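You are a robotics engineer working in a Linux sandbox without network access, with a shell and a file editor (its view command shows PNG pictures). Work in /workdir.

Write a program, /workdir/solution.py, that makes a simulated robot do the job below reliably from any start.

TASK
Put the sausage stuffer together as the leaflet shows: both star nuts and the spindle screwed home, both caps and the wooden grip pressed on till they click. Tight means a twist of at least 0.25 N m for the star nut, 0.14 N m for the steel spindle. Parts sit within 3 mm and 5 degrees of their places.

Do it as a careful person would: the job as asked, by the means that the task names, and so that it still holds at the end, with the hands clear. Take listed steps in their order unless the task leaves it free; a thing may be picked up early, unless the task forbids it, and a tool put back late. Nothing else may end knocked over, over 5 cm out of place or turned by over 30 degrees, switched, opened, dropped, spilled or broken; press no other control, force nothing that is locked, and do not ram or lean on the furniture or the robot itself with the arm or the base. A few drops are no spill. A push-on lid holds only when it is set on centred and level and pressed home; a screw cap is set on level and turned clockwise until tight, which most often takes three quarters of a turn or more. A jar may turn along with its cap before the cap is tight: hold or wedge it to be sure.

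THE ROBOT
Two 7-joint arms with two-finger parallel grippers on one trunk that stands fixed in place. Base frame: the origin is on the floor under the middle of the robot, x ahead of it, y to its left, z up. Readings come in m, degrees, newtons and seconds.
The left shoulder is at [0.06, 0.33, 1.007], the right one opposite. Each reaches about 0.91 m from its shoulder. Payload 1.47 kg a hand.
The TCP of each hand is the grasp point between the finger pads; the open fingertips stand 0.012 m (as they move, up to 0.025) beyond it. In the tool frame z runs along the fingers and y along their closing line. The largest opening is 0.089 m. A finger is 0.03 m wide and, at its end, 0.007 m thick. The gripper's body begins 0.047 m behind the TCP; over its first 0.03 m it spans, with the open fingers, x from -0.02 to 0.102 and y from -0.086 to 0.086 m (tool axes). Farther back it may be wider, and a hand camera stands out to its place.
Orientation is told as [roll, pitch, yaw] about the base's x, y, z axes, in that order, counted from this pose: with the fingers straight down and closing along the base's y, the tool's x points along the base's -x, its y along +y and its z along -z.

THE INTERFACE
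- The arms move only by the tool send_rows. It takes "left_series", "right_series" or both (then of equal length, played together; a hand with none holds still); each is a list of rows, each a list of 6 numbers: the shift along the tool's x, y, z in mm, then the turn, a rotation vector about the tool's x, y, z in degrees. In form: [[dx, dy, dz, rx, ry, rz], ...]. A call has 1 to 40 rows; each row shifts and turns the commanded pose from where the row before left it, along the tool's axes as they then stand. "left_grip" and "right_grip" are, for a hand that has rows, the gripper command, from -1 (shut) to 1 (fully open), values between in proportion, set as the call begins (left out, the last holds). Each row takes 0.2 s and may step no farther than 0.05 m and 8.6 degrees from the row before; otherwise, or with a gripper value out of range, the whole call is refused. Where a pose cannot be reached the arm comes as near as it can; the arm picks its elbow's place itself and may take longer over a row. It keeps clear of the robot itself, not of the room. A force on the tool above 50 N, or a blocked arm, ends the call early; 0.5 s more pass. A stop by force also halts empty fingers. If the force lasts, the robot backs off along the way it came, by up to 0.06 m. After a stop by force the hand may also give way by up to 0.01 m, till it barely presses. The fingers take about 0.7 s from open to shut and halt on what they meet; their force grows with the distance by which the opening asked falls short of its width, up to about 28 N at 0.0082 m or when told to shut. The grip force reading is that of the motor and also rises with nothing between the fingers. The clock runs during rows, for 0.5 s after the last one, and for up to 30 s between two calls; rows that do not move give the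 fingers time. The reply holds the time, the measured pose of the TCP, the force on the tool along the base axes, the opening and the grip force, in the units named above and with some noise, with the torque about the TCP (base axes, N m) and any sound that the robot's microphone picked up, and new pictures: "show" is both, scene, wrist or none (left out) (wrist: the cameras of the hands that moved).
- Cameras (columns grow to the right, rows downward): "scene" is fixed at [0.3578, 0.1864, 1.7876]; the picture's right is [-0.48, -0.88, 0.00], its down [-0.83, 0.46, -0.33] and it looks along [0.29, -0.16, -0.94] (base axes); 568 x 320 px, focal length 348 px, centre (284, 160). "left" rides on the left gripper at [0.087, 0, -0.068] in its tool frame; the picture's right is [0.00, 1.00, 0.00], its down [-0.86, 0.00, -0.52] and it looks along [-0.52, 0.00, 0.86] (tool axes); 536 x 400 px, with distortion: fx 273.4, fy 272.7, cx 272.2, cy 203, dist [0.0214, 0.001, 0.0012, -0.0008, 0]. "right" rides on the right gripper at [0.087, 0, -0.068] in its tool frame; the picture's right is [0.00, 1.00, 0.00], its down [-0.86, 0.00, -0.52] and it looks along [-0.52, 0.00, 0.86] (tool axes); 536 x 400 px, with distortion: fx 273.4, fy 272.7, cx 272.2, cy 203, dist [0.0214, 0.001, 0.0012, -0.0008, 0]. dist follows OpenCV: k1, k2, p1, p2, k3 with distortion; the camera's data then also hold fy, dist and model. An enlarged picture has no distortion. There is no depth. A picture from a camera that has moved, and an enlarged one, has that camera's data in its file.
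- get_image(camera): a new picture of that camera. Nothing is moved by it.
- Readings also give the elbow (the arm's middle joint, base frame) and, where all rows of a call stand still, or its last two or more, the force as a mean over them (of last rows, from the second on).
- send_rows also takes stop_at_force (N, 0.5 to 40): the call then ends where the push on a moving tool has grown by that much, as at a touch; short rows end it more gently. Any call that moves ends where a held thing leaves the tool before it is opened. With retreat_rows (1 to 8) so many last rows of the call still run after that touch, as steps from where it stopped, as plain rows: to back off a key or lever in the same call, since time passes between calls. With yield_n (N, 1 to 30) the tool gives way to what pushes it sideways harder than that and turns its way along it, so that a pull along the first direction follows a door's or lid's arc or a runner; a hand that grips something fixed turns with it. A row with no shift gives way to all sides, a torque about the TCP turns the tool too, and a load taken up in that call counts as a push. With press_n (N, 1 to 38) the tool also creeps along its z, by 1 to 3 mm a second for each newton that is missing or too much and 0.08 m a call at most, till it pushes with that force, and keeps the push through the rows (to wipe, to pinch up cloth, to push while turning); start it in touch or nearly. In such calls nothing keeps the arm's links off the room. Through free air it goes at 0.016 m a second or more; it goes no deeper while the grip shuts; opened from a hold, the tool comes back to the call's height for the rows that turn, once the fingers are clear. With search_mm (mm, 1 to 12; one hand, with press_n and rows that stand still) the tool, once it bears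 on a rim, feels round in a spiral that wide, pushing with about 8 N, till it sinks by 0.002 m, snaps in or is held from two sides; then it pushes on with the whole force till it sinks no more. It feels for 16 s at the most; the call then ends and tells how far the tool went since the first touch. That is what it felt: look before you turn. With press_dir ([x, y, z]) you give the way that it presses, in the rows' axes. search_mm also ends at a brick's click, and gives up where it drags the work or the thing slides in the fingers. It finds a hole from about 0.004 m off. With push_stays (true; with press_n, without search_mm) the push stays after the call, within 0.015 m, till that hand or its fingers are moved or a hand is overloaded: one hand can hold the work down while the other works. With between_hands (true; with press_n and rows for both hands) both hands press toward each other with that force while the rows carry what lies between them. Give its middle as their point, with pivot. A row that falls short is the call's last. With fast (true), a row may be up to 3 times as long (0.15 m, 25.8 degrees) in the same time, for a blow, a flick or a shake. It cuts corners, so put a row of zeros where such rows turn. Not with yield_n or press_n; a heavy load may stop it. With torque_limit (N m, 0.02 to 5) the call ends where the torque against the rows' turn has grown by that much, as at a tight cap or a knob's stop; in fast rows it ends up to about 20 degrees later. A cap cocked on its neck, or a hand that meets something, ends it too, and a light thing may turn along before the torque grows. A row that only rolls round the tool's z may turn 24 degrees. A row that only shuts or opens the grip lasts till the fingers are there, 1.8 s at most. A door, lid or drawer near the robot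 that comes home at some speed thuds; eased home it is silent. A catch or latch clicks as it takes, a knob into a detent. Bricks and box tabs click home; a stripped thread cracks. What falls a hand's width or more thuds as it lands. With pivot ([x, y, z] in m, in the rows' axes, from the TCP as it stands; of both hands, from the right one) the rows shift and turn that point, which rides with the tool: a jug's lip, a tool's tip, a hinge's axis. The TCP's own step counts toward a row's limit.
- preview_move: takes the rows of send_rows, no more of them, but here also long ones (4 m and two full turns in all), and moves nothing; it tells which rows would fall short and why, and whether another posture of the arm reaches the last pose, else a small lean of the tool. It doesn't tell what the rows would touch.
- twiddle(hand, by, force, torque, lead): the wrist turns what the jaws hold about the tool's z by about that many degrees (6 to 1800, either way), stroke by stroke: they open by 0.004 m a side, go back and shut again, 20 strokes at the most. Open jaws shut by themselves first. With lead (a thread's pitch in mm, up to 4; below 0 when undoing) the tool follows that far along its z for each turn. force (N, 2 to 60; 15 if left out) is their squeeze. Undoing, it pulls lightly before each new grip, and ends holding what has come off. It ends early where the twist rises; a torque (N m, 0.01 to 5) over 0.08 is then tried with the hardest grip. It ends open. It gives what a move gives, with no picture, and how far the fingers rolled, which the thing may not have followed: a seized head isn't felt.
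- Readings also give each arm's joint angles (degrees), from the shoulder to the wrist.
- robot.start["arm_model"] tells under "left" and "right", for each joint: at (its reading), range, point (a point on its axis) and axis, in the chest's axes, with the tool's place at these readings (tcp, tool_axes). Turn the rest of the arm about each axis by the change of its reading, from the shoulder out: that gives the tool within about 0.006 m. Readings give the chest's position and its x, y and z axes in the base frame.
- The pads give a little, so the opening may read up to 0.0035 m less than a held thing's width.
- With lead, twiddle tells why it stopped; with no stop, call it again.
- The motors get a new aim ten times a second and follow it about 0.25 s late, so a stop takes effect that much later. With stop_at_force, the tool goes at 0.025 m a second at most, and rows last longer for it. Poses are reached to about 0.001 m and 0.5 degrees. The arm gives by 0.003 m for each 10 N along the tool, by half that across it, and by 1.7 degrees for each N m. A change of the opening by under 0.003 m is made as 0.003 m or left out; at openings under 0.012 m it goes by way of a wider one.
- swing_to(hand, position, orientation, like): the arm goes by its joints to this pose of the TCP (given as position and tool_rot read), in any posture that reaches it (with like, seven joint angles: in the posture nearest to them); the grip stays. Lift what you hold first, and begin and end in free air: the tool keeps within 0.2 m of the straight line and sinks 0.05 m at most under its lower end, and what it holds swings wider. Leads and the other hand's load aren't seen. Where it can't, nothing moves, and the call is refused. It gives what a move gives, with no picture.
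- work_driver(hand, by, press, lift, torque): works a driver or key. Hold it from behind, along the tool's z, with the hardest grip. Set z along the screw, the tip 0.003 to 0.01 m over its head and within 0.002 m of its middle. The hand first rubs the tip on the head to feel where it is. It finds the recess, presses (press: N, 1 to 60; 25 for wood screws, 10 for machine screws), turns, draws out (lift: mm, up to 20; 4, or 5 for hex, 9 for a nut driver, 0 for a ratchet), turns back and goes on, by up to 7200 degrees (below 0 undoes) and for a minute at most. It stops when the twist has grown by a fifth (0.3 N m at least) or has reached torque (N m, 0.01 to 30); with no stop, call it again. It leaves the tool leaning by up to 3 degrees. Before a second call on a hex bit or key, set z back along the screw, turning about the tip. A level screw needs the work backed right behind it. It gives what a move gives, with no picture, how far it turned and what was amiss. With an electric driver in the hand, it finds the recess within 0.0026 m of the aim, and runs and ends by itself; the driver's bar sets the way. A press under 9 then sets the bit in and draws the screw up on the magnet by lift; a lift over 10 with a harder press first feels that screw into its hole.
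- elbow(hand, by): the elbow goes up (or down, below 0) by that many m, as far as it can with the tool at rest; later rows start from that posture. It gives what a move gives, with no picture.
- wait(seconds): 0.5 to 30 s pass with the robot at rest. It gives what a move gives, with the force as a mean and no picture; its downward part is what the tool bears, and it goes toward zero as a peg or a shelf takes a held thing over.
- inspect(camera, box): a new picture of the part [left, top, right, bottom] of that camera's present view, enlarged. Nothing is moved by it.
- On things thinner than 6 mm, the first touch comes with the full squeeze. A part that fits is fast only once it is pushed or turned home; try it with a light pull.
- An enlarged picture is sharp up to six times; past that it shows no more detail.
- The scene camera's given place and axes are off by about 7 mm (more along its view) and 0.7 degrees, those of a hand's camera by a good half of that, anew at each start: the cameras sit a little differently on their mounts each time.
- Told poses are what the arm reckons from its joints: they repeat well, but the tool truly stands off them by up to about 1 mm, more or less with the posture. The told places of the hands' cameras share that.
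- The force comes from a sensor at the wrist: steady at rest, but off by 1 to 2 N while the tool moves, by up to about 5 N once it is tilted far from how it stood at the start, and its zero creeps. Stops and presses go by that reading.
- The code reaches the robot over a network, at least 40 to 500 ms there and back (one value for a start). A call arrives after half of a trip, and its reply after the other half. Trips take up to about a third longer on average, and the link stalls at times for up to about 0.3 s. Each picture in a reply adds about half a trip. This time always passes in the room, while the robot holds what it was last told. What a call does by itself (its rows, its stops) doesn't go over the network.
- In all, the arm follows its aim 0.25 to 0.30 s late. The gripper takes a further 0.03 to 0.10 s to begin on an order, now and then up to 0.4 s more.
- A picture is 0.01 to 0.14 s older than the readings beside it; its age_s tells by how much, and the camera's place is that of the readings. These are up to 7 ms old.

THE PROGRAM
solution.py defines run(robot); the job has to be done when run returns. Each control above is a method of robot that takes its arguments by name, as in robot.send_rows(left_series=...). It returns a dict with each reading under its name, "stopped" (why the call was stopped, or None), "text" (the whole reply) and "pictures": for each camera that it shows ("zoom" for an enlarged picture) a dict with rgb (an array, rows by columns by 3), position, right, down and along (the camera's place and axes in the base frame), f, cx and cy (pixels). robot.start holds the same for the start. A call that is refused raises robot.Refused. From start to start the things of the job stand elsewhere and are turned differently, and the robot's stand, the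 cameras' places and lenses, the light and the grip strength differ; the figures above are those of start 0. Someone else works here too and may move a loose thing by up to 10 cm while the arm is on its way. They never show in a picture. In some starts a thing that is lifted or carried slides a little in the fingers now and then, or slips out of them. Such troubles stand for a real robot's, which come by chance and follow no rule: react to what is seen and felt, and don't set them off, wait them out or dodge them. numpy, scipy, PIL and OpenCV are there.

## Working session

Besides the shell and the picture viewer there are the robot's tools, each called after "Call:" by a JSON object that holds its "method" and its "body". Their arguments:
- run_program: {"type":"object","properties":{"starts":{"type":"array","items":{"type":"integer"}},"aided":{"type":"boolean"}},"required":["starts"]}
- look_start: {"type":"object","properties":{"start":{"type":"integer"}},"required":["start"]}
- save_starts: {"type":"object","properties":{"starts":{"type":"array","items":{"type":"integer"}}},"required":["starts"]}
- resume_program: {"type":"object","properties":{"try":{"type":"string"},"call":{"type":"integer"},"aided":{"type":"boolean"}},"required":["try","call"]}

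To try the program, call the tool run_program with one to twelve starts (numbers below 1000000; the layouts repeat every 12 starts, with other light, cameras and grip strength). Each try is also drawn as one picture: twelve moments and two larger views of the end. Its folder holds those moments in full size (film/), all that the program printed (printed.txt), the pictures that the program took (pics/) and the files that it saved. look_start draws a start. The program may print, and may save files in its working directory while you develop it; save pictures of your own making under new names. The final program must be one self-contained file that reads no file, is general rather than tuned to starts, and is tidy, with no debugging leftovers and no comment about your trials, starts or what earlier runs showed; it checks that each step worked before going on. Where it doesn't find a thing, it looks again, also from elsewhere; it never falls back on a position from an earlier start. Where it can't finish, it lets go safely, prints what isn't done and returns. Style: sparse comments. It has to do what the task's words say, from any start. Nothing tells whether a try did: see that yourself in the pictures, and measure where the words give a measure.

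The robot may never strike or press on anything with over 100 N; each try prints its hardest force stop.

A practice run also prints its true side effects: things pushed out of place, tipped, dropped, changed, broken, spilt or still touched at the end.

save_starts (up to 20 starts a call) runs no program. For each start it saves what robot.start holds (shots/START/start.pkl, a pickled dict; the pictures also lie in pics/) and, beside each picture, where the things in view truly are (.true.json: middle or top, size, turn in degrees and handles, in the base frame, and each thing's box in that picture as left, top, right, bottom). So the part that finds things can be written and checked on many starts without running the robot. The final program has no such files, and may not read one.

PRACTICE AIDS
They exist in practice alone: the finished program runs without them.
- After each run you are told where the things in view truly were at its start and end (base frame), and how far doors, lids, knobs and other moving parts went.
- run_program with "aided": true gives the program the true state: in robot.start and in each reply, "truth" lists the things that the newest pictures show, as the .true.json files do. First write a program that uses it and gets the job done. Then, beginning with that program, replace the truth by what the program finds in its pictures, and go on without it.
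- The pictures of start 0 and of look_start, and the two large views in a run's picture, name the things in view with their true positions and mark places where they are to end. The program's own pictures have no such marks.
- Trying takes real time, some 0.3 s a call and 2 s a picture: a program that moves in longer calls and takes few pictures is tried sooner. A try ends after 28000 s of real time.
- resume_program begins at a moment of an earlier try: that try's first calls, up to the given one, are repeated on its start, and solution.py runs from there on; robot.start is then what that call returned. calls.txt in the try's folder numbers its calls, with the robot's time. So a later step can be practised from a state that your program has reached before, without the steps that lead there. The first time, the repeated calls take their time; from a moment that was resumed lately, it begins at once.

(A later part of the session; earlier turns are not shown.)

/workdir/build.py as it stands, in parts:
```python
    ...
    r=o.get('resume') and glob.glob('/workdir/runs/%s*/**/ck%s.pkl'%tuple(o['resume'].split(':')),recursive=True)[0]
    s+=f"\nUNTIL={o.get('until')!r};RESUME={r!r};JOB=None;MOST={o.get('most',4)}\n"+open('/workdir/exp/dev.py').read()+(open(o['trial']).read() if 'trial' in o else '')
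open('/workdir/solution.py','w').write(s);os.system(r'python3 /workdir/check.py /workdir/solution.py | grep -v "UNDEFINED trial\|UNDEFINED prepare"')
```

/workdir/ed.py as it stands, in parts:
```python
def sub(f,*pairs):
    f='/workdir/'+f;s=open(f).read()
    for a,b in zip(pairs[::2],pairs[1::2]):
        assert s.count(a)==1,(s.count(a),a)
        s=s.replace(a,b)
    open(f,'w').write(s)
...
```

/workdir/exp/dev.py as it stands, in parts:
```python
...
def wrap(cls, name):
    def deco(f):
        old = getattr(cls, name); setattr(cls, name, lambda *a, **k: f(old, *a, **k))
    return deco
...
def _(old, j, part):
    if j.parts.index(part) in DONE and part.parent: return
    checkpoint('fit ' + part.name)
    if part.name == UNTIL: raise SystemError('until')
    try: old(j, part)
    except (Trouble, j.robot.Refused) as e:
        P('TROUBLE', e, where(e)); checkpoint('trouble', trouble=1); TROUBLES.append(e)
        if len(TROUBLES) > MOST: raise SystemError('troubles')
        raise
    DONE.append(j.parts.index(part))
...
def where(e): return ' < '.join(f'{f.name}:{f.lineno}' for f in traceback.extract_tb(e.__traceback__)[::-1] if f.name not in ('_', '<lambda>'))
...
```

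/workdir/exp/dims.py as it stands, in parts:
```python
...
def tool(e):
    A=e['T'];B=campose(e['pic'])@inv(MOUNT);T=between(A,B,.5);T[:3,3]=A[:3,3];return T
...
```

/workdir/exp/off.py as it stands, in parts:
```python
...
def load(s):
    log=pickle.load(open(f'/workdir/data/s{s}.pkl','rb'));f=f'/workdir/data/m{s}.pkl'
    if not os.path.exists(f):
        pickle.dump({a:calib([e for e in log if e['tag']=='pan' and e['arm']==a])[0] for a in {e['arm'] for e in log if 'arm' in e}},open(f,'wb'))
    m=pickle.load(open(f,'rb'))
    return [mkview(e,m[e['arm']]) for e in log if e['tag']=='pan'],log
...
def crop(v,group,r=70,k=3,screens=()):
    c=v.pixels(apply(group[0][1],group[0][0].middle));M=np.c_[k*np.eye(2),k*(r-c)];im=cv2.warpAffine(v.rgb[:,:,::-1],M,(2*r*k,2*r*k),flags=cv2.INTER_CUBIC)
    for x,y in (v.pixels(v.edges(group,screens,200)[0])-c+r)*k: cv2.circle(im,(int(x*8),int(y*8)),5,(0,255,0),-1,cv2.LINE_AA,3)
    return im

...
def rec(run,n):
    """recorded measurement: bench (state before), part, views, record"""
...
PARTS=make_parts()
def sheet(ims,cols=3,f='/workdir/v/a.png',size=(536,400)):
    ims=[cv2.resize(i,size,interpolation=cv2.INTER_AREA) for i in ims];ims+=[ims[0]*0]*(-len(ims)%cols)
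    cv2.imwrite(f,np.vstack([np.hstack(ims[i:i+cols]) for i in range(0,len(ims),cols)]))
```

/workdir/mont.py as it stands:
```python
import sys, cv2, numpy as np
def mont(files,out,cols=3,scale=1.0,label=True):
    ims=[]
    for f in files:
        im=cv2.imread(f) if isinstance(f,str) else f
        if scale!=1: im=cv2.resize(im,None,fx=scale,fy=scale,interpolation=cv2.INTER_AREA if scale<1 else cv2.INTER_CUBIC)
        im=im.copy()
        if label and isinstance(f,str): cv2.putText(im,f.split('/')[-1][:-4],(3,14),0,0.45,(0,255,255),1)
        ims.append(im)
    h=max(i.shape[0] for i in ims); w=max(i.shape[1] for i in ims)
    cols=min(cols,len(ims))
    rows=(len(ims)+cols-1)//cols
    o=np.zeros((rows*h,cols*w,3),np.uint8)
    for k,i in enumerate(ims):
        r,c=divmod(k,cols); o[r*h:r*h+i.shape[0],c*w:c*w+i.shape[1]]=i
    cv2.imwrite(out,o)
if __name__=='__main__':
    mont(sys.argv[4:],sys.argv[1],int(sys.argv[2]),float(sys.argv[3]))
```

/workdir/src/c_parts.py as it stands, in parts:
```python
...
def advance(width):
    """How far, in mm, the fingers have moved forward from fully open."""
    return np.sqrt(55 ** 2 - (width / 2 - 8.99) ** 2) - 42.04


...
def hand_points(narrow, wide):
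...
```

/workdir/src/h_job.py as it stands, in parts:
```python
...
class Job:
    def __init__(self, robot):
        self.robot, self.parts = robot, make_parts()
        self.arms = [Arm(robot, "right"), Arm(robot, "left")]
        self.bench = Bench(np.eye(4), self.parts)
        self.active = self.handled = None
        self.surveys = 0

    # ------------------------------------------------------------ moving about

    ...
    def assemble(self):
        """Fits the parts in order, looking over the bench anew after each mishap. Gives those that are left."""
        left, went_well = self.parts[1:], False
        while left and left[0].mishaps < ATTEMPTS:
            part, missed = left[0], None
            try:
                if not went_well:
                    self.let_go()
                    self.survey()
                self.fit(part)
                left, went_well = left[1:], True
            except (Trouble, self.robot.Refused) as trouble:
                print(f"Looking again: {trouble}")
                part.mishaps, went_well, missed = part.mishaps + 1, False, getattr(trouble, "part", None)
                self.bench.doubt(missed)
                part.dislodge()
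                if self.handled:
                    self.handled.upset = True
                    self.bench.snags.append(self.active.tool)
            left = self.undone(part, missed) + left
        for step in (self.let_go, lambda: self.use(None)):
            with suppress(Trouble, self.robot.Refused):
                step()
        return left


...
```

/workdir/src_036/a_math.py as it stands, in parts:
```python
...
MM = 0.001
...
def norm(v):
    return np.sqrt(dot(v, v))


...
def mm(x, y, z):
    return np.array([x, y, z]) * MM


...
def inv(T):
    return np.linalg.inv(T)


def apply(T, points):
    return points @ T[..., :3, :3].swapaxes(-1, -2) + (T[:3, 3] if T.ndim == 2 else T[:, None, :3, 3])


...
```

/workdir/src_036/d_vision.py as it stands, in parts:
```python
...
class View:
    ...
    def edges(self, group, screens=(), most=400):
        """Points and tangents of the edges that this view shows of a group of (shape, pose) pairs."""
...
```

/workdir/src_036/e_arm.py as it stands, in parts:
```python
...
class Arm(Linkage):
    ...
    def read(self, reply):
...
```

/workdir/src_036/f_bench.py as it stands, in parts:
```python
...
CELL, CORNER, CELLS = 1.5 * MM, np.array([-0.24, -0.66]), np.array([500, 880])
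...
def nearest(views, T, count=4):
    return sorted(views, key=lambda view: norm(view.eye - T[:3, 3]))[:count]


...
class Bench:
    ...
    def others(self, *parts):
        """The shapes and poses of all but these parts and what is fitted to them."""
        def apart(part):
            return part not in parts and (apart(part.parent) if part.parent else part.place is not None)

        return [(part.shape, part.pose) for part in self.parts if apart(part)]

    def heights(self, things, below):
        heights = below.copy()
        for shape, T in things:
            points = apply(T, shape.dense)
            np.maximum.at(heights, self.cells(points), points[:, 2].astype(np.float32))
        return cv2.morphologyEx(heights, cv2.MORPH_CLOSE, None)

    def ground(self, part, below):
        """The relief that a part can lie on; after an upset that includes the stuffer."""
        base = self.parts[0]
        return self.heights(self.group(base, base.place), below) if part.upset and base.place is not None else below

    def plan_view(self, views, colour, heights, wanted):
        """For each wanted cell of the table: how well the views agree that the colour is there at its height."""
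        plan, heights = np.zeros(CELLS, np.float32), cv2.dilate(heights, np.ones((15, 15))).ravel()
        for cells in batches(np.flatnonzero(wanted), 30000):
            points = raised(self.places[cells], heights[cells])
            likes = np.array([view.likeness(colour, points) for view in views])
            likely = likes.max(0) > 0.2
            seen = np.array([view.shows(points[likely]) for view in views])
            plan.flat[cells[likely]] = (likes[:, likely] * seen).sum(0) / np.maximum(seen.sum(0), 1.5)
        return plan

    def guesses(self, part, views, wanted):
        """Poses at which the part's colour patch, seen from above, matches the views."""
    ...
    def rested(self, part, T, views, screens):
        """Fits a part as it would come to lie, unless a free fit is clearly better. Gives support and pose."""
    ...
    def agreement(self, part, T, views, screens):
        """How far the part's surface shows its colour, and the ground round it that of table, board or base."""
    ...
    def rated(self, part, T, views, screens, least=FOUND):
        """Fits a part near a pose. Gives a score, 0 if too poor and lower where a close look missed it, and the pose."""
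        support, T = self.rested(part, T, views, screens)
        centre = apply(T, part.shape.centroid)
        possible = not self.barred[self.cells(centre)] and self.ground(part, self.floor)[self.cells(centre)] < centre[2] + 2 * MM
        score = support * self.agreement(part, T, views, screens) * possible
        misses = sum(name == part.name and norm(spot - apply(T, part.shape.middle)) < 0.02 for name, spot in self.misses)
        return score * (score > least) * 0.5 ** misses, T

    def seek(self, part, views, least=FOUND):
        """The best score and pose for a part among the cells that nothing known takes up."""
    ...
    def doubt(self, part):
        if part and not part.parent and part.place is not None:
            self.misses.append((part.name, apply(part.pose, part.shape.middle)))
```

View /workdir/v/a.png

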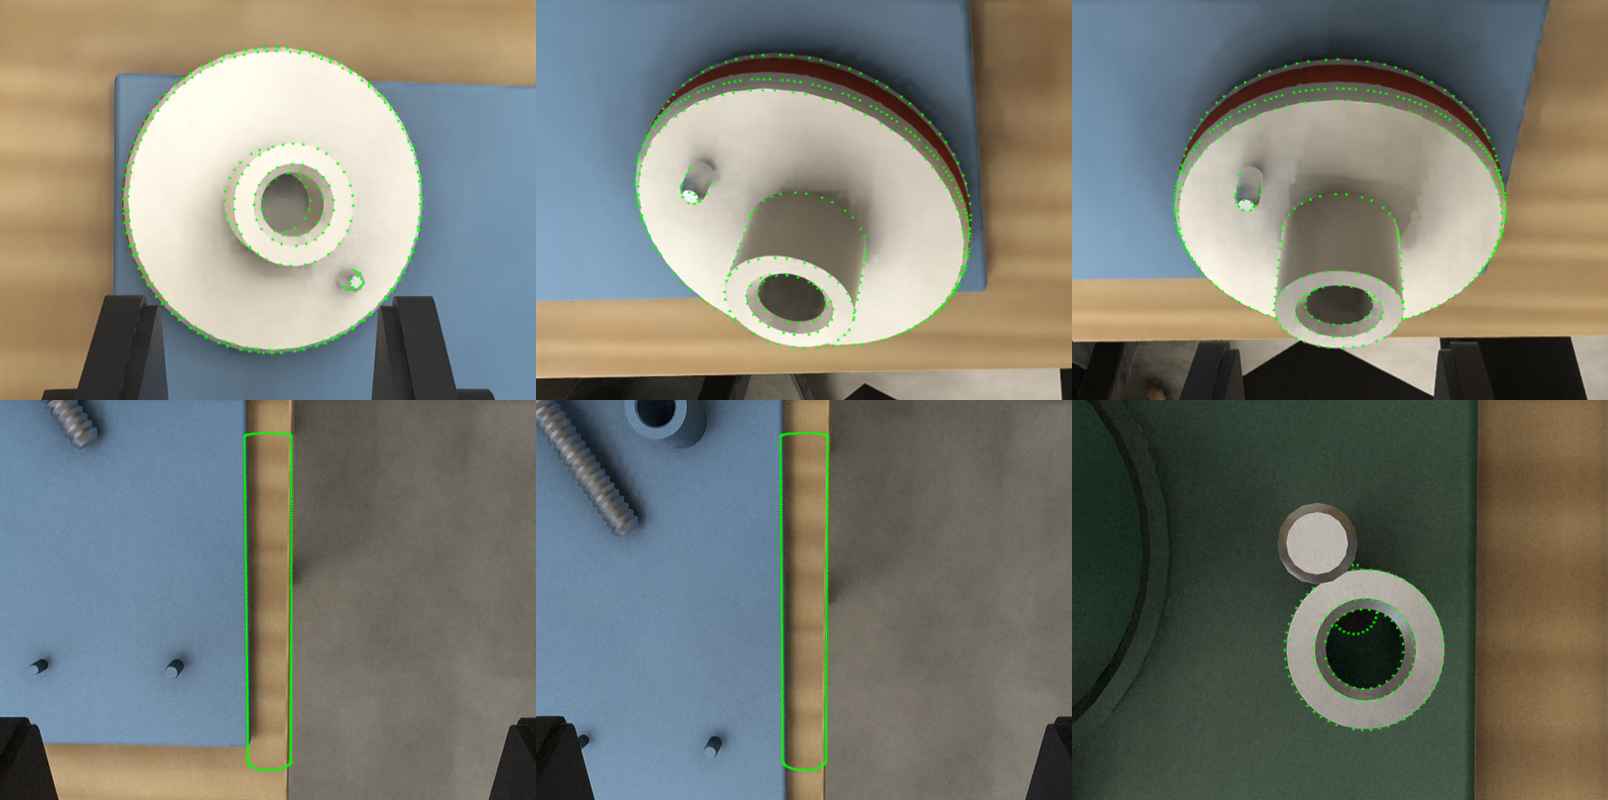

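```bash
cd /workdir && export OMP_NUM_THREADS=1 OPENBLAS_NUM_THREADS=1; cat exp/off.py; cat > exp/q1.py <<'E'
exec(open('/workdir/exp/off.py').read())
ps=pickle.load(open('runs/037_start227/paths.pkl','rb'))
for n,pos in((17,(276.7,546.5,769.8)),(20,(272.8,549.3,769.9)),(23,None)):
    b,p,vs,d=rec('037_start227',n)
    T=d['after']['places'][4][1]
    c=[x for x in ps if norm(x[5][:3,3]*1e3-(pos or (275,545,768)))<(0.3 if pos else 15)]
    for x in c[-1:]:
        for name,tool in(('goal',x[3][-1]),('reached',x[5])):
            pts=apply(inv(T)@tool,hand_points(37.4,37.4))*1e3;low=pts[pts[:,2].argmin()]
            pin=apply(inv(tool)@T,mm(27,0,23))*1e3
            print(n,name,tool[:3,3]*1e3,'lowest',low,'pin in tool',pin,'adv',advance(37.4),'hub top in tool',apply(inv(tool)@T,mm(0,0,36))*1e3)
E
python3 exp/q1.py; grep -n "row 9" runs/037_start227/calls.txt | head -3
```

```text
import pickle,json,glob,sys,time,os
for f in sorted(glob.glob('/workdir/src/*.py')): exec(compile(open(f).read(),f,'exec'))
sys.path.insert(0,'/workdir')
from mont import mont
np.set_printoptions(precision=2,suppress=True,linewidth=200)
def truth(s):
    out={}
    for f in sorted(glob.glob(f'/workdir/shots/{s%12}/pics/*.true.json')):
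        for t in json.load(open(f))['things']:
            l=out.setdefault(t['name'],[])
            if all(t['centre']!=u['centre'] for u in l): l.append(t)
    return out
def mkview(e,mount): return View(e['pic'],e['T']@mount,[(finger_shape(round(e['w']/MM/.4)*.4),e['T'])])
def calib(es):
    vs=[View(e['pic'],MOUNT) for e in es]
    g=lattice(np.arange(-15,15.1,1.5),np.arange(-15,15.1,1.5),np.arange(-28,28.1,2))@MOUNT[:3,:3].T*MM
    sc,T1=scan([(FINGER_EDGES,np.eye(4))],g,vs)
    sup,m=refine([(FINGER_EDGES,T1)],vs,leeway([10]*3,[1]*3),reaches=(1.5,1.5,1,1,.6,.6,.4,.4),sway=1e-5)
    return inv(m)@MOUNT,sc,sup
NAMES=dict(base='stuffer base',canister='filled canister',piston='white piston',crossbar='green crossbar',handwheel='black handwheel',nozzle='white nozzle',nut='star nut',tube='spacer tube',spindle='steel spindle',red='red wheel cap',vent='yellow vent cap',grip='wooden grip')
def tname(p): return next(v for k,v in NAMES.items() if k in p.name)
def origin(s): return turn(Z,{3:45,11:45,5:-45}.get(s%12,0))+np.pad(np.array({3:[.4595,.4735],11:[.4595,.4735],5:[.5795,-.3535],0:[.66,.06]}.get(s%12,[.66,.11]))[:,None],((0,2),(3,0)))
def load(s):
    log=pickle.load(open(f'/workdir/data/s{s}.pkl','rb'));f=f'/workdir/data/m{s}.pkl'
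    if not os.path.exists(f):
        pickle.dump({a:calib([e for e in log if e['tag']=='pan' and e['arm']==a])[0] for a in {e['arm'] for e in log if 'arm' in e}},open(f,'wb'))
    m=pickle.load(open(f,'rb'))
    return [mkview(e,m[e['arm']]) for e in log if e['tag']=='pan'],log
def draw(v,group,im=None,col=(0,255,0),screens=()):
    if im is None: im=v.rgb[:,:,::-1].copy()
    for x,y in v.pixels(v.edges(group,screens)[0]): cv2.circle(im,(int(x*8),int(y*8)),5,col,-1,cv2.LINE_AA,3)
    return im
def bench(s,parts=None):
    d=pickle.load(open(f'/workdir/data/b{s}.pkl','rb'));b=Bench(d['bench']['origin'],parts or make_parts());vars(b).update(d['bench'])
    for p,p.place in zip(b.parts,d['places']): pass
    return b
def crop(v,group,r=70,k=3,screens=()):
    c=v.pixels(apply(group[0][1],group[0][0].middle));M=np.c_[k*np.eye(2),k*(r-c)];im=cv2.warpAffine(v.rgb[:,:,::-1],M,(2*r*k,2*r*k),flags=cv2.INTER_CUBIC)
    for x,y in (v.pixels(v.edges(group,screens,200)[0])-c+r)*k: cv2.circle(im,(int(x*8),int(y*8)),5,(0,255,0),-1,cv2.LINE_AA,3)
    return im

def fake_arms(s):
    class R: start=pickle.load(open(f'/workdir/shots/{s}/start.pkl','rb'))
    return [Arm(R,'left'),Arm(R,'right')]
def rec(run,n):
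    """recorded measurement: bench (state before), part, views, record"""
    f=glob.glob(f'/workdir/runs/{run}*/r{n:03d}_*.pkl')[0] if isinstance(n,int) else n
    d=pickle.load(open(f,'rb'));cks=glob.glob(os.path.dirname(f)+'/ck*.pkl');s=int(os.path.dirname(f).split('start')[1])
    parts=PARTS;ck=pickle.load(open(cks[0],'rb'))['bench'] if cks else dict(origin=origin(s))
    b=Bench(ck['origin'],parts);vars(b).update(ck)
    for p,(fitted,T) in zip(parts,d['before']['places']): p.parent,p.place=p.host if fitted else None,T
    for p,p.seat in zip(parts,d['before'].get('seat',[None]*20)): pass
    a=[x for x in d['before']['arms'] if x[0]==d['before']['active']][0];d['held']=a[5] and parts[a[5]];d['hold']=a[6]
    vs=[View(pic,cam,[(finger_shape(round(w/MM/.4)*.4),T)]+(b.group(d['held'],T@a[6]) if a[5] and 'hold' not in f else [])) for pic,cam,T,w in d['views']]
    if 'survey' not in f:
        key=os.path.dirname(f)
        if 'gains' in d['before']: GAINS[key]=d['before']['gains']
        if key not in GAINS:
            sv=sorted(glob.glob(key+'/r*_survey.pkl')) or sorted(glob.glob(f'/workdir/runs/*_start{s}/r*_survey.pkl'))
            GAINS[key]=[np.median(g,0) for g in np.array_split([balance(v[0]['rgb']) for v in pickle.load(open(sv[0],'rb'))['views']],len(d['before']['arms']))]
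        for v in vs: v.gains=GAINS[key][[x[0] for x in d['before']['arms']].index(a[0])]
    return b,parts[d['part']],vs,d
GAINS={}
PARTS=make_parts()
def sheet(ims,cols=3,f='/workdir/v/a.png',size=(536,400)):
    ims=[cv2.resize(i,size,interpolation=cv2.INTER_AREA) for i in ims];ims+=[ims[0]*0]*(-len(ims)%cols)
    cv2.imwrite(f,np.vstack([np.hstack(ims[i:i+cols]) for i in range(0,len(ims),cols)]))
17 goal [276.22 547.33 768.78] lowest [ -9.22 -27.13  13.96] pin in tool [ 19.65 -19.09  11.9 ] adv 12.096086855257653 hub top in tool [-2.74  0.    6.21]
17 reached [276.7 546.5 769.8] lowest [ -9.98 -27.62  14.95] pin in tool [ 20.19 -19.99  12.86] adv 12.096086855257653 hub top in tool [-2.19 -0.92  7.1 ]
20 goal [273.23 549.17 768.67] lowest [12.66 25.7  13.96] pin in tool [27.08  0.    9.2 ] adv 12.096086855257653 hub top in tool [-2.74 -0.    6.21]
20 reached [272.8 549.3 769.9] lowest [12.84 26.11 15.19] pin in tool [27.4   0.37 10.39] adv 12.096086855257653 hub top in tool [-2.42  0.44  7.41]
23 goal [273.12 548.58 768.7 ] lowest [12.66 18.7  13.96] pin in tool [-27.08  -0.     9.2 ] adv 12.096086855257653 hub top in tool [2.74 0.   6.21]
23 reached [274.2 548.7 769.7] lowest [12.69 24.66 14.95] pin in tool [-27.29   0.97  10.2 ] adv 12.096086855257653 hub top in tool [2.53 1.1  7.2 ]
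```

```bash
cd /workdir && sed -n '/^class Shape/,/def hides/p' src/b_solids.py; python3 - <<'E'
exec(open('/workdir/exp/off.py').read())
for p in PARTS: print(p.name,len(p.shape.cloud),len(p.shape.dense),len(p.shape.skin),end='; ')
E
sed -n '/def likeness/,/def frames/p' src/d_vision.py; sed -n '1,/^class View/p' src/d_vision.py
```

```text
class Shape:
    def __init__(self, solids, step=1.5):
        self.solids, self.step = solids, step * MM
        edges, sharp, skin, colours = [], [], [], []
        for solid in solids:
            creases, contours, faces = solid.sample(self.step)
            for rows, store in ((creases + contours, edges), (faces, skin)):
                rows = np.concatenate(rows)
                rows[:, :3] += solid.at
                store.append(rows.reshape(len(rows), -1, 3))
            sharp.append(np.arange(len(edges[-1])) < sum(map(len, creases)))
            colours += [solid.colour] * len(skin[-1])
        self.edges, self.sharp, self.skin = map(np.concatenate, (edges, sharp, skin))
        self.colours = np.array(colours)
        self.dense = points = np.r_[self.edges[self.sharp, 0], self.skin[:, 0]]
        self.cloud = points[np.unique(np.floor(points / (3 * MM)), axis=0, return_index=True)[1]]
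        self.middle = (points.min(0) + points.max(0)) / 2
        self.radius = norm(points - self.middle).max()
        cones = dot(self.skin[:, 0] - self.middle, self.skin[:, 1])
        self.centroid = self.middle + 0.75 * cones @ (self.skin[:, 0] - self.middle) / cones.sum()

    def hides(self, points, eye):
base 11114 58028 55367; canister 8985 43139 40759; nozzle 951 8782 8381; vent cap 200 3066 2953; piston 1936 19273 18155; tube 1370 11843 11597; tube 1370 11843 11597; crossbar 2222 16226 15084; star nut 462 5601 5087; star nut 462 5601 5087; spindle 772 11131 10527; handwheel 1986 20019 17002; red cap 264 4729 4401; wooden grip 344 4554 4372;     def likeness(self, colour, points):
        """How well the picture matches the colour at each point, from 0 to 1."""
        middle, scatter = np.float32(TONES[colour])
        uv = np.clip(self.pixels(points) + 0.5, 0, self.size - 1).astype(int)
        red, green, blue = np.float32((self.soft[uv[:, 1], uv[:, 0]] + 4.0) * self.gains).T
        away = (np.log([red / green, blue / green, np.maximum(np.maximum(red, green), blue)]).T - middle) / scatter
        return 1 / (1 + np.square(dot(away * away, away * away)))

    def frames(self, points):
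# ---------------------------------------------------------------- pictures

# Middle and spread of log(red / green), log(blue / green) and log(brightness), with the table's wood as the reference.
TABLE_TONE = np.array([153, 128, 89])
TONES = {"green": ((-0.32, -0.18, 4.5), (0.13, 0.10, 0.5)), "pink": ((0.31, -0.11, 4.8), (0.12, 0.08, 0.5)),
         "white": ((0.02, -0.08, 5.3), (0.07, 0.10, 0.3)), "black": ((0.0, -0.01, 3.9), (0.10, 0.12, 0.75)),
         "yellow": ((0.24, -1.45, 4.95), (0.14, 0.80, 0.7)), "red": ((1.05, -0.14, 4.9), (0.50, 0.20, 0.7)),
         "wood": ((0.33, -0.58, 4.9), (0.11, 0.20, 0.5)), "steel": ((0.0, -0.04, 5.0), (0.09, 0.12, 0.7)),
         "blue": ((-0.24, 0.17, 4.7), (0.12, 0.12, 0.7)), "table": ((0.18, -0.36, 4.9), (0.09, 0.18, 0.7))}
SEEN = 0.2  # the least support by picture edges at which a thing counts as seen
REACHES = 3, 3, 2, 2, 1.2, 1.2, 0.7, 0.7  # how far, in mm, each round of a fit looks for those edges


def camera_of(picture):
    return frame(picture["along"], picture["down"], picture["position"])


def thinned(items, most):
    return items if len(items) <= most else items[(spread(most) * len(items)).astype(int)]


def batches(items, most):
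    return np.array_split(items, len(items) // most + 1)


def unscreened(points, eye, screens):
    seen = np.ones(len(points), bool)
    for shape, T in screens:
        if seen.any():
            back = inv(T)
            seen[seen] = ~shape.hides(apply(back, points[seen]), apply(back, eye))
    return seen


def slopes_of(rgb):
    soft = cv2.GaussianBlur(rgb.astype(np.float32), (0, 0), 0.9)
    light = cv2.blur(soft.mean(2), (21, 21))[..., None] + 30
    return [cv2.Sobel(soft, -1, dx, 1 - dx, scale=1 / 8) / light for dx in (1, 0)]


def balance(rgb):
    """The gains that give the table's wood, the warmest large surface in the picture, its usual colour."""
    samples = cv2.blur(rgb, (3, 3))[::3, ::3].reshape(-1, 3) + 4.0
    warmth = np.log(samples[:, 0] / samples[:, 2]) * (samples[:, 0] > 70)
    return TABLE_TONE / np.median(samples[warmth > np.percentile(warmth, 92) - 0.15], 0)


class View:
```

```bash
cd /workdir && export OMP_NUM_THREADS=1 OPENBLAS_NUM_THREADS=1; python3 - <<'E'
from ed import *
sub('src/b_solids.py','self.edges[self.sharp, 0], self.skin[:, 0]]','self.edges[self.sharp, 0], self.skin[::-1, 0]]')
sub('src/f_bench.py','''        misses = sum(name == part.name and norm(spot - apply(T, part.shape.middle)) < 0.02 for name, spot in self.misses)
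''','''        misses = sum(name == part.name and norm(spot - centre) < max(part.shape.radius, 0.02) for name, spot in self.misses)
''','self.misses.append((part.name, apply(part.pose, part.shape.middle)))','self.misses.append((part.name, apply(part.pose, part.shape.centroid)))')
E
cat > exp/q2.py <<'E'
exec(open('/workdir/exp/off.py').read())
b,_,_,d=rec('037_start225',49);true=[d['after']['places'][5][1]]
ims=[]
for n in (44,46,48):
    b,_,vs,d=rec('037_start225',n);p=b.parts[5];p.upset=True;b.misses=[]
    for q,(f,T) in zip(b.parts,d['after']['places']): q.parent,q.place=q.host if f else None,T
    for name,T in(('found',p.place),('true',true[0])):
        near=nearest(vs,T);s,S=b.rested(p,T,near,b.others(p));print(n,name,T[:3,3]*1e3,S[:3,3]*1e3,'sup',round(s,2),'agr',round(b.agreement(p,S,near,b.others(p)),2),[round(b.agreement(p,S,[v],b.others(p)),2) for v in near])
        if n==44: ims+=[crop(v,[(p.shape,S)],90,2) for v in near]
    scr=b.others(p);taken=(b.heights(scr,b.fixed)>b.ground(p,b.fixed)+2*MM)|b.barred
    gs=b.guesses(p,vs,~taken);print(len(gs),'upright',[(g[:3,3]*1e3).round().tolist() for g in gs if g[2,2]>.9 and norm((g-true[0])[:2,3])<.04])
sheet(ims,4,size=(360,360))
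E
python3 exp/q2.py
```

```text
44 found [ 674.17 -350.6   729.21] [ 674.1  -350.56  729.41] sup 0.34 agr 0.47 [np.float64(0.17), np.float64(0.48), np.float32(0.72), np.float64(0.0)]
44 true [703.37  25.04 737.35] [702.81  24.9  735.21] sup 0.67 agr 0.87 [np.float32(0.75), np.float64(0.5), np.float64(0.45), np.float32(0.0)]
358 upright []
46 found [ 707.36 -350.11  729.41] [ 707.3  -350.1   729.44] sup 0.4 agr 0.48 [np.float64(0.14), np.float64(0.42), np.float32(0.74), np.float64(0.0)]
46 true [703.37  25.04 737.35] [702.48  25.47 735.57] sup 0.61 agr 0.85 [np.float64(0.29), np.float32(0.72), np.float32(0.71), np.float64(0.0)]
356 upright []
48 found [709.03  27.73 748.4 ] [708.31  27.02 750.93] sup 0.18 agr 0.53 [np.float32(0.31), np.float64(0.29), np.float64(0.5), np.float64(0.0)]
48 true [703.37  25.04 737.35] [703.02  24.97 735.37] sup 0.69 agr 0.85 [np.float32(0.75), np.float64(0.5), np.float32(0.71), np.float64(0.0)]
358 upright []
```

View /workdir/v/a.png

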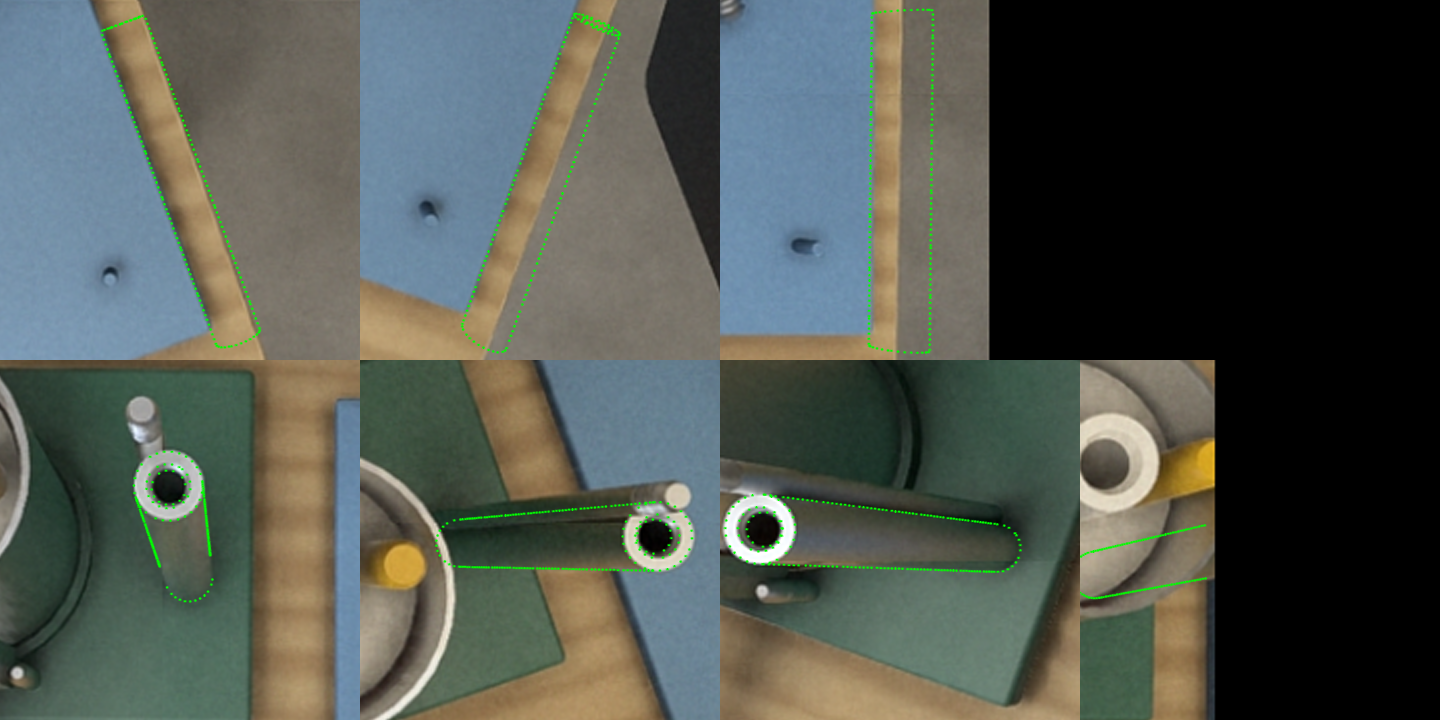

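```bash
cd /workdir && export OMP_NUM_THREADS=1 OPENBLAS_NUM_THREADS=1; python3 - <<'E'
from ed import *
sub('src/f_bench.py','''        plan, heights = np.zeros(CELLS, np.float32), cv2.dilate(heights, np.ones((15, 15))).ravel()
''','''        plan, overhang = np.zeros(CELLS, np.float32), cv2.dilate(heights, np.ones((15, 15)))
        heights = np.where(overhang - heights < 0.03, overhang, heights).ravel()
''')
E
cat > exp/q2.py <<'E'
exec(open('/workdir/exp/off.py').read())
b,_,_,d=rec('037_start225',49);true=[d['after']['places'][5][1]]
for n in (44,46,48):
    b,_,vs,d=rec('037_start225',n);p=b.parts[5];p.upset=True;b.misses=[]
    for q,(f,T) in zip(b.parts,d['after']['places']): q.parent,q.place=q.host if f else None,T
    scr=b.others(p);taken=(b.heights(scr,b.fixed)>b.ground(p,b.fixed)+2*MM)|b.barred
    gs=b.guesses(p,vs,~taken);print(len(gs),'upright',[(g[:3,3]*1e3).round().tolist() for g in gs if g[2,2]>.9 and norm((g-true[0])[:2,3])<.04])
    s,T=b.seek(p,vs);print(s,T[:3,3])
E
python3 exp/q2.py & python3 exp/dry.py 11 0 | cut -c1-420; wait
```

```text
324 upright [[703.0, 25.0, 735.0]]
0.5763236694408778 [0.7  0.02 0.74]
212 upright [[703.0, 25.0, 735.0]]
0.5132110301332351 [0.7  0.02 0.74]
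358 upright [[703.0, 25.0, 735.0]]
0.5765060407997656 [0.7  0.02 0.74]
11 |cani l0.2 t0 in0 |nozz l3.4 t21 in15 |vent l1.1 t20 set20 l1.5 t0 in0 |pist swing l0.7 t0 in0 |tube l1.4 t0 in0 |tube l1.6 t0 in0 |cros swing l0.3 t0 in0 |star l0.0 t0 in0 l0.3 t0 x51 !SHORT(screw) |star l0.1 t0 in0 l0.5 t0 x51 !SHORT(screw) |spin l6.3 t8 swing in90 l2.7 t0 x49 !SHORT(screw) |hand l0.4 t10 in10 |red  swing l0.6 t0 in0 |wood l0.3 t0 in0 || sim 1410s cpu 39s
0 |cani l3.3 t15 in15 |nozz l2.7 t21 in15 |vent r0.2 t9 set0 r2.3 t15 in15 |pist r3.1 t30 in30 |tube r2.0 t30 in30 |tube r5.1 t40 in40 |cros l1.9 t20 in20 |star l1.1 t10 in10 l2.0 t20 x99 !SHORT(screw) |star r1.5 t20 in20 r1.3 t20 x36 |spin r4.9 t22 in60 l4.2 t30 x36 |hand l0.4 t10 in10 |red  l6.4 t10 in80 |wood r1.5 t30 in30 || sim 1564s cpu 43s
```

```bash
cd /workdir && python3 - <<'E'
from ed import *
sub('src/h_job.py','''        self.surveys = 0

''','''        self.surveys, self.troubles = 0, (Trouble, ValueError, robot.Refused)

''','except (Trouble, self.robot.Refused) as trouble:','except self.troubles as trouble:','with suppress(Trouble, self.robot.Refused):','with suppress(*self.troubles):')
sub('exp/dev.py','except (Trouble, j.robot.Refused) as e:','except j.troubles as e:')
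E
cat > exp/t_pop.py <<'E'
@wrap(Job, 'press')
def _(old, j, arm, tare):
    if arm.held and arm.held.name == 'red cap' and not FAKED:
        arm.clicked = True; FAKED.append(1); return 0
    r = old(j, arm, tare)
    if arm.held and arm.held.name == 'wooden grip' and len(FAKED) == 1: arm.popped = True; FAKED.append(1)
    return r
FAKED = []
E
python3 build.py most=7 trial=exp/t_pop.py
```

```text
2112 lines
```

Call:
{"method": "run_program", "body": {"starts": [228,230,231,234,235,236], "aided": true}}

```text
start 228: the program ran to its end; ended at 2605 s after 1238 calls; force stops 0; side effects: none; picture: runs/040_start228/film.png
truly, at the start (base frame, m): stuffer base middle [0.759, 0.051, 0.805], turned -94.0 degrees; filled canister middle [0.697, 0.355, 0.778], turned -90.0 degrees; white nozzle middle [0.721, 0.452, 0.74], turned -51.0 degrees; white piston middle [0.56, 0.186, 0.744], turned -179.0 degrees; green crossbar middle [0.655, -0.195, 0.744], turned -90.0 degrees; spacer tube middle [0.73, -0.155, 0.793], turned -90.0 degrees; spacer tube middle [0.73, -0.225, 0.793], turned -90.0 degrees; black handwheel middle [0.6, 0.455, 0.741], turned -90.0 degrees; star nut middle [0.58, -0.111, 0.738], turned -90.0 degrees; star nut middle [0.58, -0.183, 0.738], turned -90.0 degrees; yellow vent cap middle [0.809, -0.315, 0.733], turned 130.0 degrees; steel spindle middle [0.659, -0.355, 0.741], turned -27.0 degrees; red wheel cap middle [0.529, -0.25, 0.731], turned 92.0 degrees; wooden grip middle [0.616, -0.309, 0.748], turned 1.0 degrees; press parts board middle [0.66, -0.235, 0.739], turned -90.0 degrees
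truly, at the end (base frame, m): stuffer base middle [0.758, 0.051, 0.805], turned -94.0 degrees; filled canister middle [0.77, 0.05, 0.786], turned -94.0 degrees; white nozzle middle [0.665, 0.057, 0.763], turned -94.0 degrees; white piston middle [0.758, 0.052, 0.824], turned -94.0 degrees; green crossbar middle [0.758, 0.051, 0.882], turned -94.0 degrees; spacer tube middle [0.752, -0.028, 0.801], turned -159.0 degrees; spacer tube middle [0.764, 0.131, 0.801], turned -28.0 degrees; black handwheel middle [0.758, 0.052, 0.925], turned 159.0 degrees; star nut middle [0.764, 0.131, 0.89], turned -156.0 degrees; star nut middle [0.753, -0.029, 0.89], turned -152.0 degrees; yellow vent cap middle [0.757, 0.025, 0.833], turned 2.0 degrees; steel spindle middle [0.758, 0.051, 0.878], turned 160.0 degrees; red wheel cap middle [0.758, 0.052, 0.935], turned -38.0 degrees; wooden grip middle [0.721, 0.066, 0.944], turned -65.0 degrees
left []

start 230: the program ran to its end; ended at 2483 s after 1173 calls; force stops 0; side effects: none; picture: runs/040_start230/film.png
truly, at the start (base frame, m): stuffer base middle [0.781, 0.125, 0.805], turned -91.0 degrees; filled canister middle [0.695, 0.412, 0.778], turned -90.0 degrees; white nozzle middle [0.73, 0.517, 0.74], turned -128.0 degrees; white piston middle [0.55, 0.246, 0.744], turned 84.0 degrees; green crossbar middle [0.658, -0.142, 0.744], turned -89.0 degrees; spacer tube middle [0.733, -0.102, 0.793], turned -89.0 degrees; spacer tube middle [0.734, -0.172, 0.793], turned -89.0 degrees; black handwheel middle [0.598, 0.512, 0.741], turned -90.0 degrees; star nut middle [0.558, -0.03, 0.738], turned -69.0 degrees; star nut middle [0.583, -0.131, 0.738], turned -89.0 degrees; yellow vent cap middle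 [0.647, -0.288, 0.741], turned -84.0 degrees; steel spindle middle [0.765, -0.297, 0.741], turned 5.0 degrees; red wheel cap middle [0.615, -0.197, 0.737], turned 116.0 degrees; wooden grip middle [0.572, -0.227, 0.748], turned -3.0 degrees; press parts board middle [0.664, -0.182, 0.739], turned -89.0 degrees; canister board middle [0.658, 0.412, 0.728], turned -90.0 degrees
truly, at the end (base frame, m): stuffer base middle [0.781, 0.125, 0.805], turned -91.0 degrees; filled canister middle [0.793, 0.125, 0.786], turned -91.0 degrees; white nozzle middle [0.688, 0.128, 0.763], turned -91.0 degrees; white piston middle [0.782, 0.125, 0.824], turned -91.0 degrees; green crossbar middle [0.781, 0.125, 0.882], turned -91.0 degrees; spacer tube middle [0.783, 0.206, 0.801], turned -91.0 degrees; spacer tube middle [0.78, 0.046, 0.801], turned -160.0 degrees; black handwheel middle [0.781, 0.125, 0.925], turned 134.0 degrees; star nut middle [0.779, 0.045, 0.89], turned 9.0 degrees; star nut middle [0.782, 0.205, 0.89], turned -14.0 degrees; yellow vent cap middle [0.781, 0.098, 0.833], turned -34.0 degrees; steel spindle middle [0.781, 0.125, 0.878], turned 44.0 degrees; red wheel cap middle [0.781, 0.125, 0.933], turned 163.0 degrees; wooden grip middle [0.754, 0.153, 0.944], turned 5.0 degrees
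Looking again: the spindle is not where it was
left []

start 231: the program ran to its end; ended at 2732 s after 1477 calls; force stops 0; side effects: none; picture: runs/040_start231/film.png
truly, at the start (base frame, m): stuffer base middle [0.503, 0.513, 0.805], turned 59.0 degrees; filled canister middle [0.277, 0.709, 0.778], turned -45.0 degrees; white nozzle middle [0.219, 0.799, 0.745], turned -45.0 degrees; white piston middle [0.344, 0.599, 0.746], turned -63.0 degrees; green crossbar middle [0.636, 0.29, 0.744], turned -45.0 degrees; spacer tube middle [0.661, 0.371, 0.793], turned -45.0 degrees; spacer tube middle [0.711, 0.322, 0.793], turned -45.0 degrees; black handwheel middle [0.138, 0.711, 0.741], turned -45.0 degrees; star nut middle [0.688, 0.474, 0.73], turned 53.0 degrees; star nut middle [0.552, 0.29, 0.738], turned -105.0 degrees; yellow vent cap middle [0.819, 0.329, 0.733], turned 43.0 degrees; steel spindle middle [0.785, 0.219, 0.783], turned -45.0 degrees; red wheel cap middle [0.597, 0.146, 0.731], turned 127.0 degrees; wooden grip middle [0.684, 0.114, 0.748], turned 0.0 degrees; canister board middle [0.251, 0.682, 0.728], turned -45.0 degrees; press parts board middle [0.668, 0.265, 0.739], turned -45.0 degrees
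truly, at the end (base frame, m): stuffer base middle [0.504, 0.512, 0.805], turned 59.0 degrees; filled canister middle [0.493, 0.519, 0.786], turned 60.0 degrees; white nozzle middle [0.583, 0.465, 0.763], turned 60.0 degrees; white piston middle [0.503, 0.513, 0.824], turned 60.0 degrees; green crossbar middle [0.504, 0.512, 0.882], turned 59.0 degrees; spacer tube middle [0.462, 0.443, 0.801], turned -85.0 degrees; black handwheel middle [0.504, 0.512, 0.925], turned -62.0 degrees; star nut middle [0.462, 0.444, 0.89], turned 48.0 degrees; star nut middle [0.545, 0.581, 0.89], turned -75.0 degrees; red wheel cap middle [0.504, 0.512, 0.933], turned 2.0 degrees; wooden grip middle [0.524, 0.447, 0.746], turned -159.0 degrees; press parts board middle [0.668, 0.265, 0.739], turned -45.0 degrees; leaflet middle [0.674, 0.768, 0.853], turned -33.0 degrees; canister board middle [0.251, 0.682, 0.728], turned -45.0 degrees
truly, parts that move: smoker lid turns from 0 (shut) to 102 (open) degrees: -0 at the start, -0 to -0 on the way, -0 at the end
Looking again: the nozzle slipped out of the fingers
Looking again: the spindle slid in the fingers
Looking again: the left arm was stopped: stopped in row 20 (left hand): the arm was blocked (forearm on something outside); the commanded pose is now the measured one
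Looking again: the wooden grip is not where it was
Looking again: the wooden grip is not where it was
Looking again: no hand reaches the red cap
Looking again: the red cap slid in the fingers

start 234: the program ran to its end; ended at 1939 s after 988 calls; force stops 0; side effects: none; picture: runs/040_start234/film.png
truly, at the start (base frame, m): stuffer base middle [0.659, 0.096, 0.805], turned 9.0 degrees; filled canister middle [0.682, 0.399, 0.778], turned -88.0 degrees; white nozzle middle [0.713, 0.511, 0.74], turned 138.0 degrees; white piston middle [0.553, 0.277, 0.746], turned 71.0 degrees; green crossbar middle [0.655, -0.145, 0.744], turned -90.0 degrees; spacer tube middle [0.73, -0.105, 0.793], turned -90.0 degrees; spacer tube middle [0.73, -0.175, 0.793], turned -90.0 degrees; black handwheel middle [0.582, 0.496, 0.741], turned -88.0 degrees; star nut middle [0.828, -0.058, 0.73], turned 142.0 degrees; star nut middle [0.535, -0.128, 0.73], turned -151.0 degrees; yellow vent cap middle [0.804, -0.31, 0.733], turned -88.0 degrees; steel spindle middle [0.551, -0.307, 0.738], turned 135.0 degrees; red wheel cap middle [0.695, -0.158, 0.737], turned 97.0 degrees; wooden grip middle [0.754, -0.251, 0.748], turned 103.0 degrees; press parts board middle [0.66, -0.185, 0.739], turned -90.0 degrees; canister board middle [0.645, 0.398, 0.728], turned -88.0 degrees
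truly, at the end (base frame, m): stuffer base middle [0.659, 0.096, 0.805], turned 10.0 degrees; filled canister middle [0.657, 0.107, 0.786], turned 10.0 degrees; white nozzle middle [0.675, 0.003, 0.763], turned 10.0 degrees; white piston middle [0.659, 0.096, 0.824], turned 10.0 degrees; green crossbar middle [0.658, 0.096, 0.882], turned 10.0 degrees; spacer tube middle [0.739, 0.109, 0.801], turned -116.0 degrees; spacer tube middle [0.58, 0.083, 0.801], turned -73.0 degrees; black handwheel middle [0.659, 0.096, 0.925], turned 176.0 degrees; star nut middle [0.738, 0.11, 0.89], turned 82.0 degrees; star nut middle [0.58, 0.083, 0.89], turned 160.0 degrees; yellow vent cap middle [0.686, 0.1, 0.833], turned 97.0 degrees; steel spindle middle [0.658, 0.096, 0.878], turned 177.0 degrees; red wheel cap middle [0.658, 0.096, 0.935], turned 27.0 degrees; wooden grip middle [0.619, 0.099, 0.944], turned 85.0 degrees
left []

start 235: the program ran to its end; ended at 2067 s after 1026 calls; force stops 0; side effects: none; picture: runs/040_start235/film.png
truly, at the start (base frame, m): stuffer base middle [0.738, 0.11, 0.805], turned -105.0 degrees; filled canister middle [0.692, 0.411, 0.778], turned -88.0 degrees; white nozzle middle [0.766, 0.508, 0.738], turned 68.0 degrees; white piston middle [0.563, 0.294, 0.746], turned -167.0 degrees; green crossbar middle [0.652, -0.132, 0.744], turned 86.0 degrees; spacer tube middle [0.73, -0.105, 0.793], turned -90.0 degrees; spacer tube middle [0.73, -0.175, 0.793], turned -90.0 degrees; black handwheel middle [0.592, 0.509, 0.741], turned -88.0 degrees; star nut middle [0.729, -0.051, 0.738], turned 84.0 degrees; star nut middle [0.546, -0.102, 0.738], turned -55.0 degrees; yellow vent cap middle [0.693,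 -0.262, 0.741], turned -19.0 degrees; steel spindle middle [0.632, -0.293, 0.741], turned -94.0 degrees; red wheel cap middle [0.527, -0.042, 0.731], turned -89.0 degrees; wooden grip middle [0.561, -0.29, 0.748], turned -106.0 degrees; press parts board middle [0.66, -0.185, 0.739], turned -90.0 degrees
truly, at the end (base frame, m): stuffer base middle [0.737, 0.11, 0.805], turned -105.0 degrees; filled canister middle [0.748, 0.107, 0.786], turned -105.0 degrees; white nozzle middle [0.647, 0.134, 0.763], turned -105.0 degrees; white piston middle [0.737, 0.11, 0.824], turned -106.0 degrees; green crossbar middle [0.737, 0.11, 0.882], turned 75.0 degrees; spacer tube middle [0.758, 0.187, 0.801], turned -39.0 degrees; spacer tube middle [0.716, 0.033, 0.801], turned -105.0 degrees; black handwheel middle [0.738, 0.11, 0.925], turned 146.0 degrees; star nut middle [0.716, 0.033, 0.89], turned 23.0 degrees; star nut middle [0.759, 0.187, 0.89], turned -65.0 degrees; yellow vent cap middle [0.729, 0.084, 0.833], turned 151.0 degrees; steel spindle middle [0.737, 0.11, 0.878], turned 58.0 degrees; red wheel cap middle [0.737, 0.11, 0.935], turned -152.0 degrees; wooden grip middle [0.705, 0.132, 0.944], turned -98.0 degrees
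left []

start 236: the program ran to its end; ended at 2342 s after 1150 calls; force stops 0; side effects: none; picture: runs/040_start236/film.png
truly, at the start (base frame, m): stuffer base middle [0.688, 0.111, 0.805], turned -90.0 degrees; filled canister middle [0.697, 0.405, 0.778], turned -90.0 degrees; white nozzle middle [0.8, 0.451, 0.733], turned -173.0 degrees; white piston middle [0.553, 0.37, 0.746], turned 164.0 degrees; green crossbar middle [0.655, -0.145, 0.744], turned -90.0 degrees; spacer tube middle [0.73, -0.105, 0.793], turned -90.0 degrees; spacer tube middle [0.73, -0.175, 0.793], turned -90.0 degrees; black handwheel middle [0.6, 0.505, 0.741], turned -90.0 degrees; star nut middle [0.532, -0.074, 0.73], turned -72.0 degrees; star nut middle [0.591, -0.186, 0.738], turned -146.0 degrees; yellow vent cap middle [0.738, -0.299, 0.741], turned 66.0 degrees; steel spindle middle [0.664, -0.298, 0.741], turned 48.0 degrees; red wheel cap middle [0.548, -0.242, 0.737], turned 10.0 degrees; wooden grip middle [0.808, -0.238, 0.74], turned -10.0 degrees; press parts board middle [0.66, -0.185, 0.739], turned -90.0 degrees
truly, at the end (base frame, m): stuffer base middle [0.688, 0.11, 0.805], turned -90.0 degrees; filled canister middle [0.699, 0.111, 0.786], turned -90.0 degrees; white nozzle middle [0.594, 0.111, 0.763], turned 0.0 degrees; white piston middle [0.688, 0.111, 0.824], turned -90.0 degrees; green crossbar middle [0.688, 0.111, 0.882], turned -90.0 degrees; spacer tube middle [0.688, 0.03, 0.801], turned 9.0 degrees; spacer tube middle [0.688, 0.191, 0.801], turned -155.0 degrees; black handwheel middle [0.689, 0.111, 0.925], turned 164.0 degrees; star nut middle [0.688, 0.03, 0.89], turned -121.0 degrees; star nut middle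 [0.688, 0.19, 0.89], turned -133.0 degrees; yellow vent cap middle [0.688, 0.084, 0.833], turned -5.0 degrees; steel spindle middle [0.688, 0.111, 0.878], turned 165.0 degrees; red wheel cap middle [0.688, 0.111, 0.935], turned 27.0 degrees; wooden grip middle [0.651, 0.122, 0.944], turned 105.0 degrees
Looking again: the nozzle slipped out of the fingers
Looking again: the tube slipped out of the fingers
Looking again: the wooden grip slipped out of the fingers
left []
```

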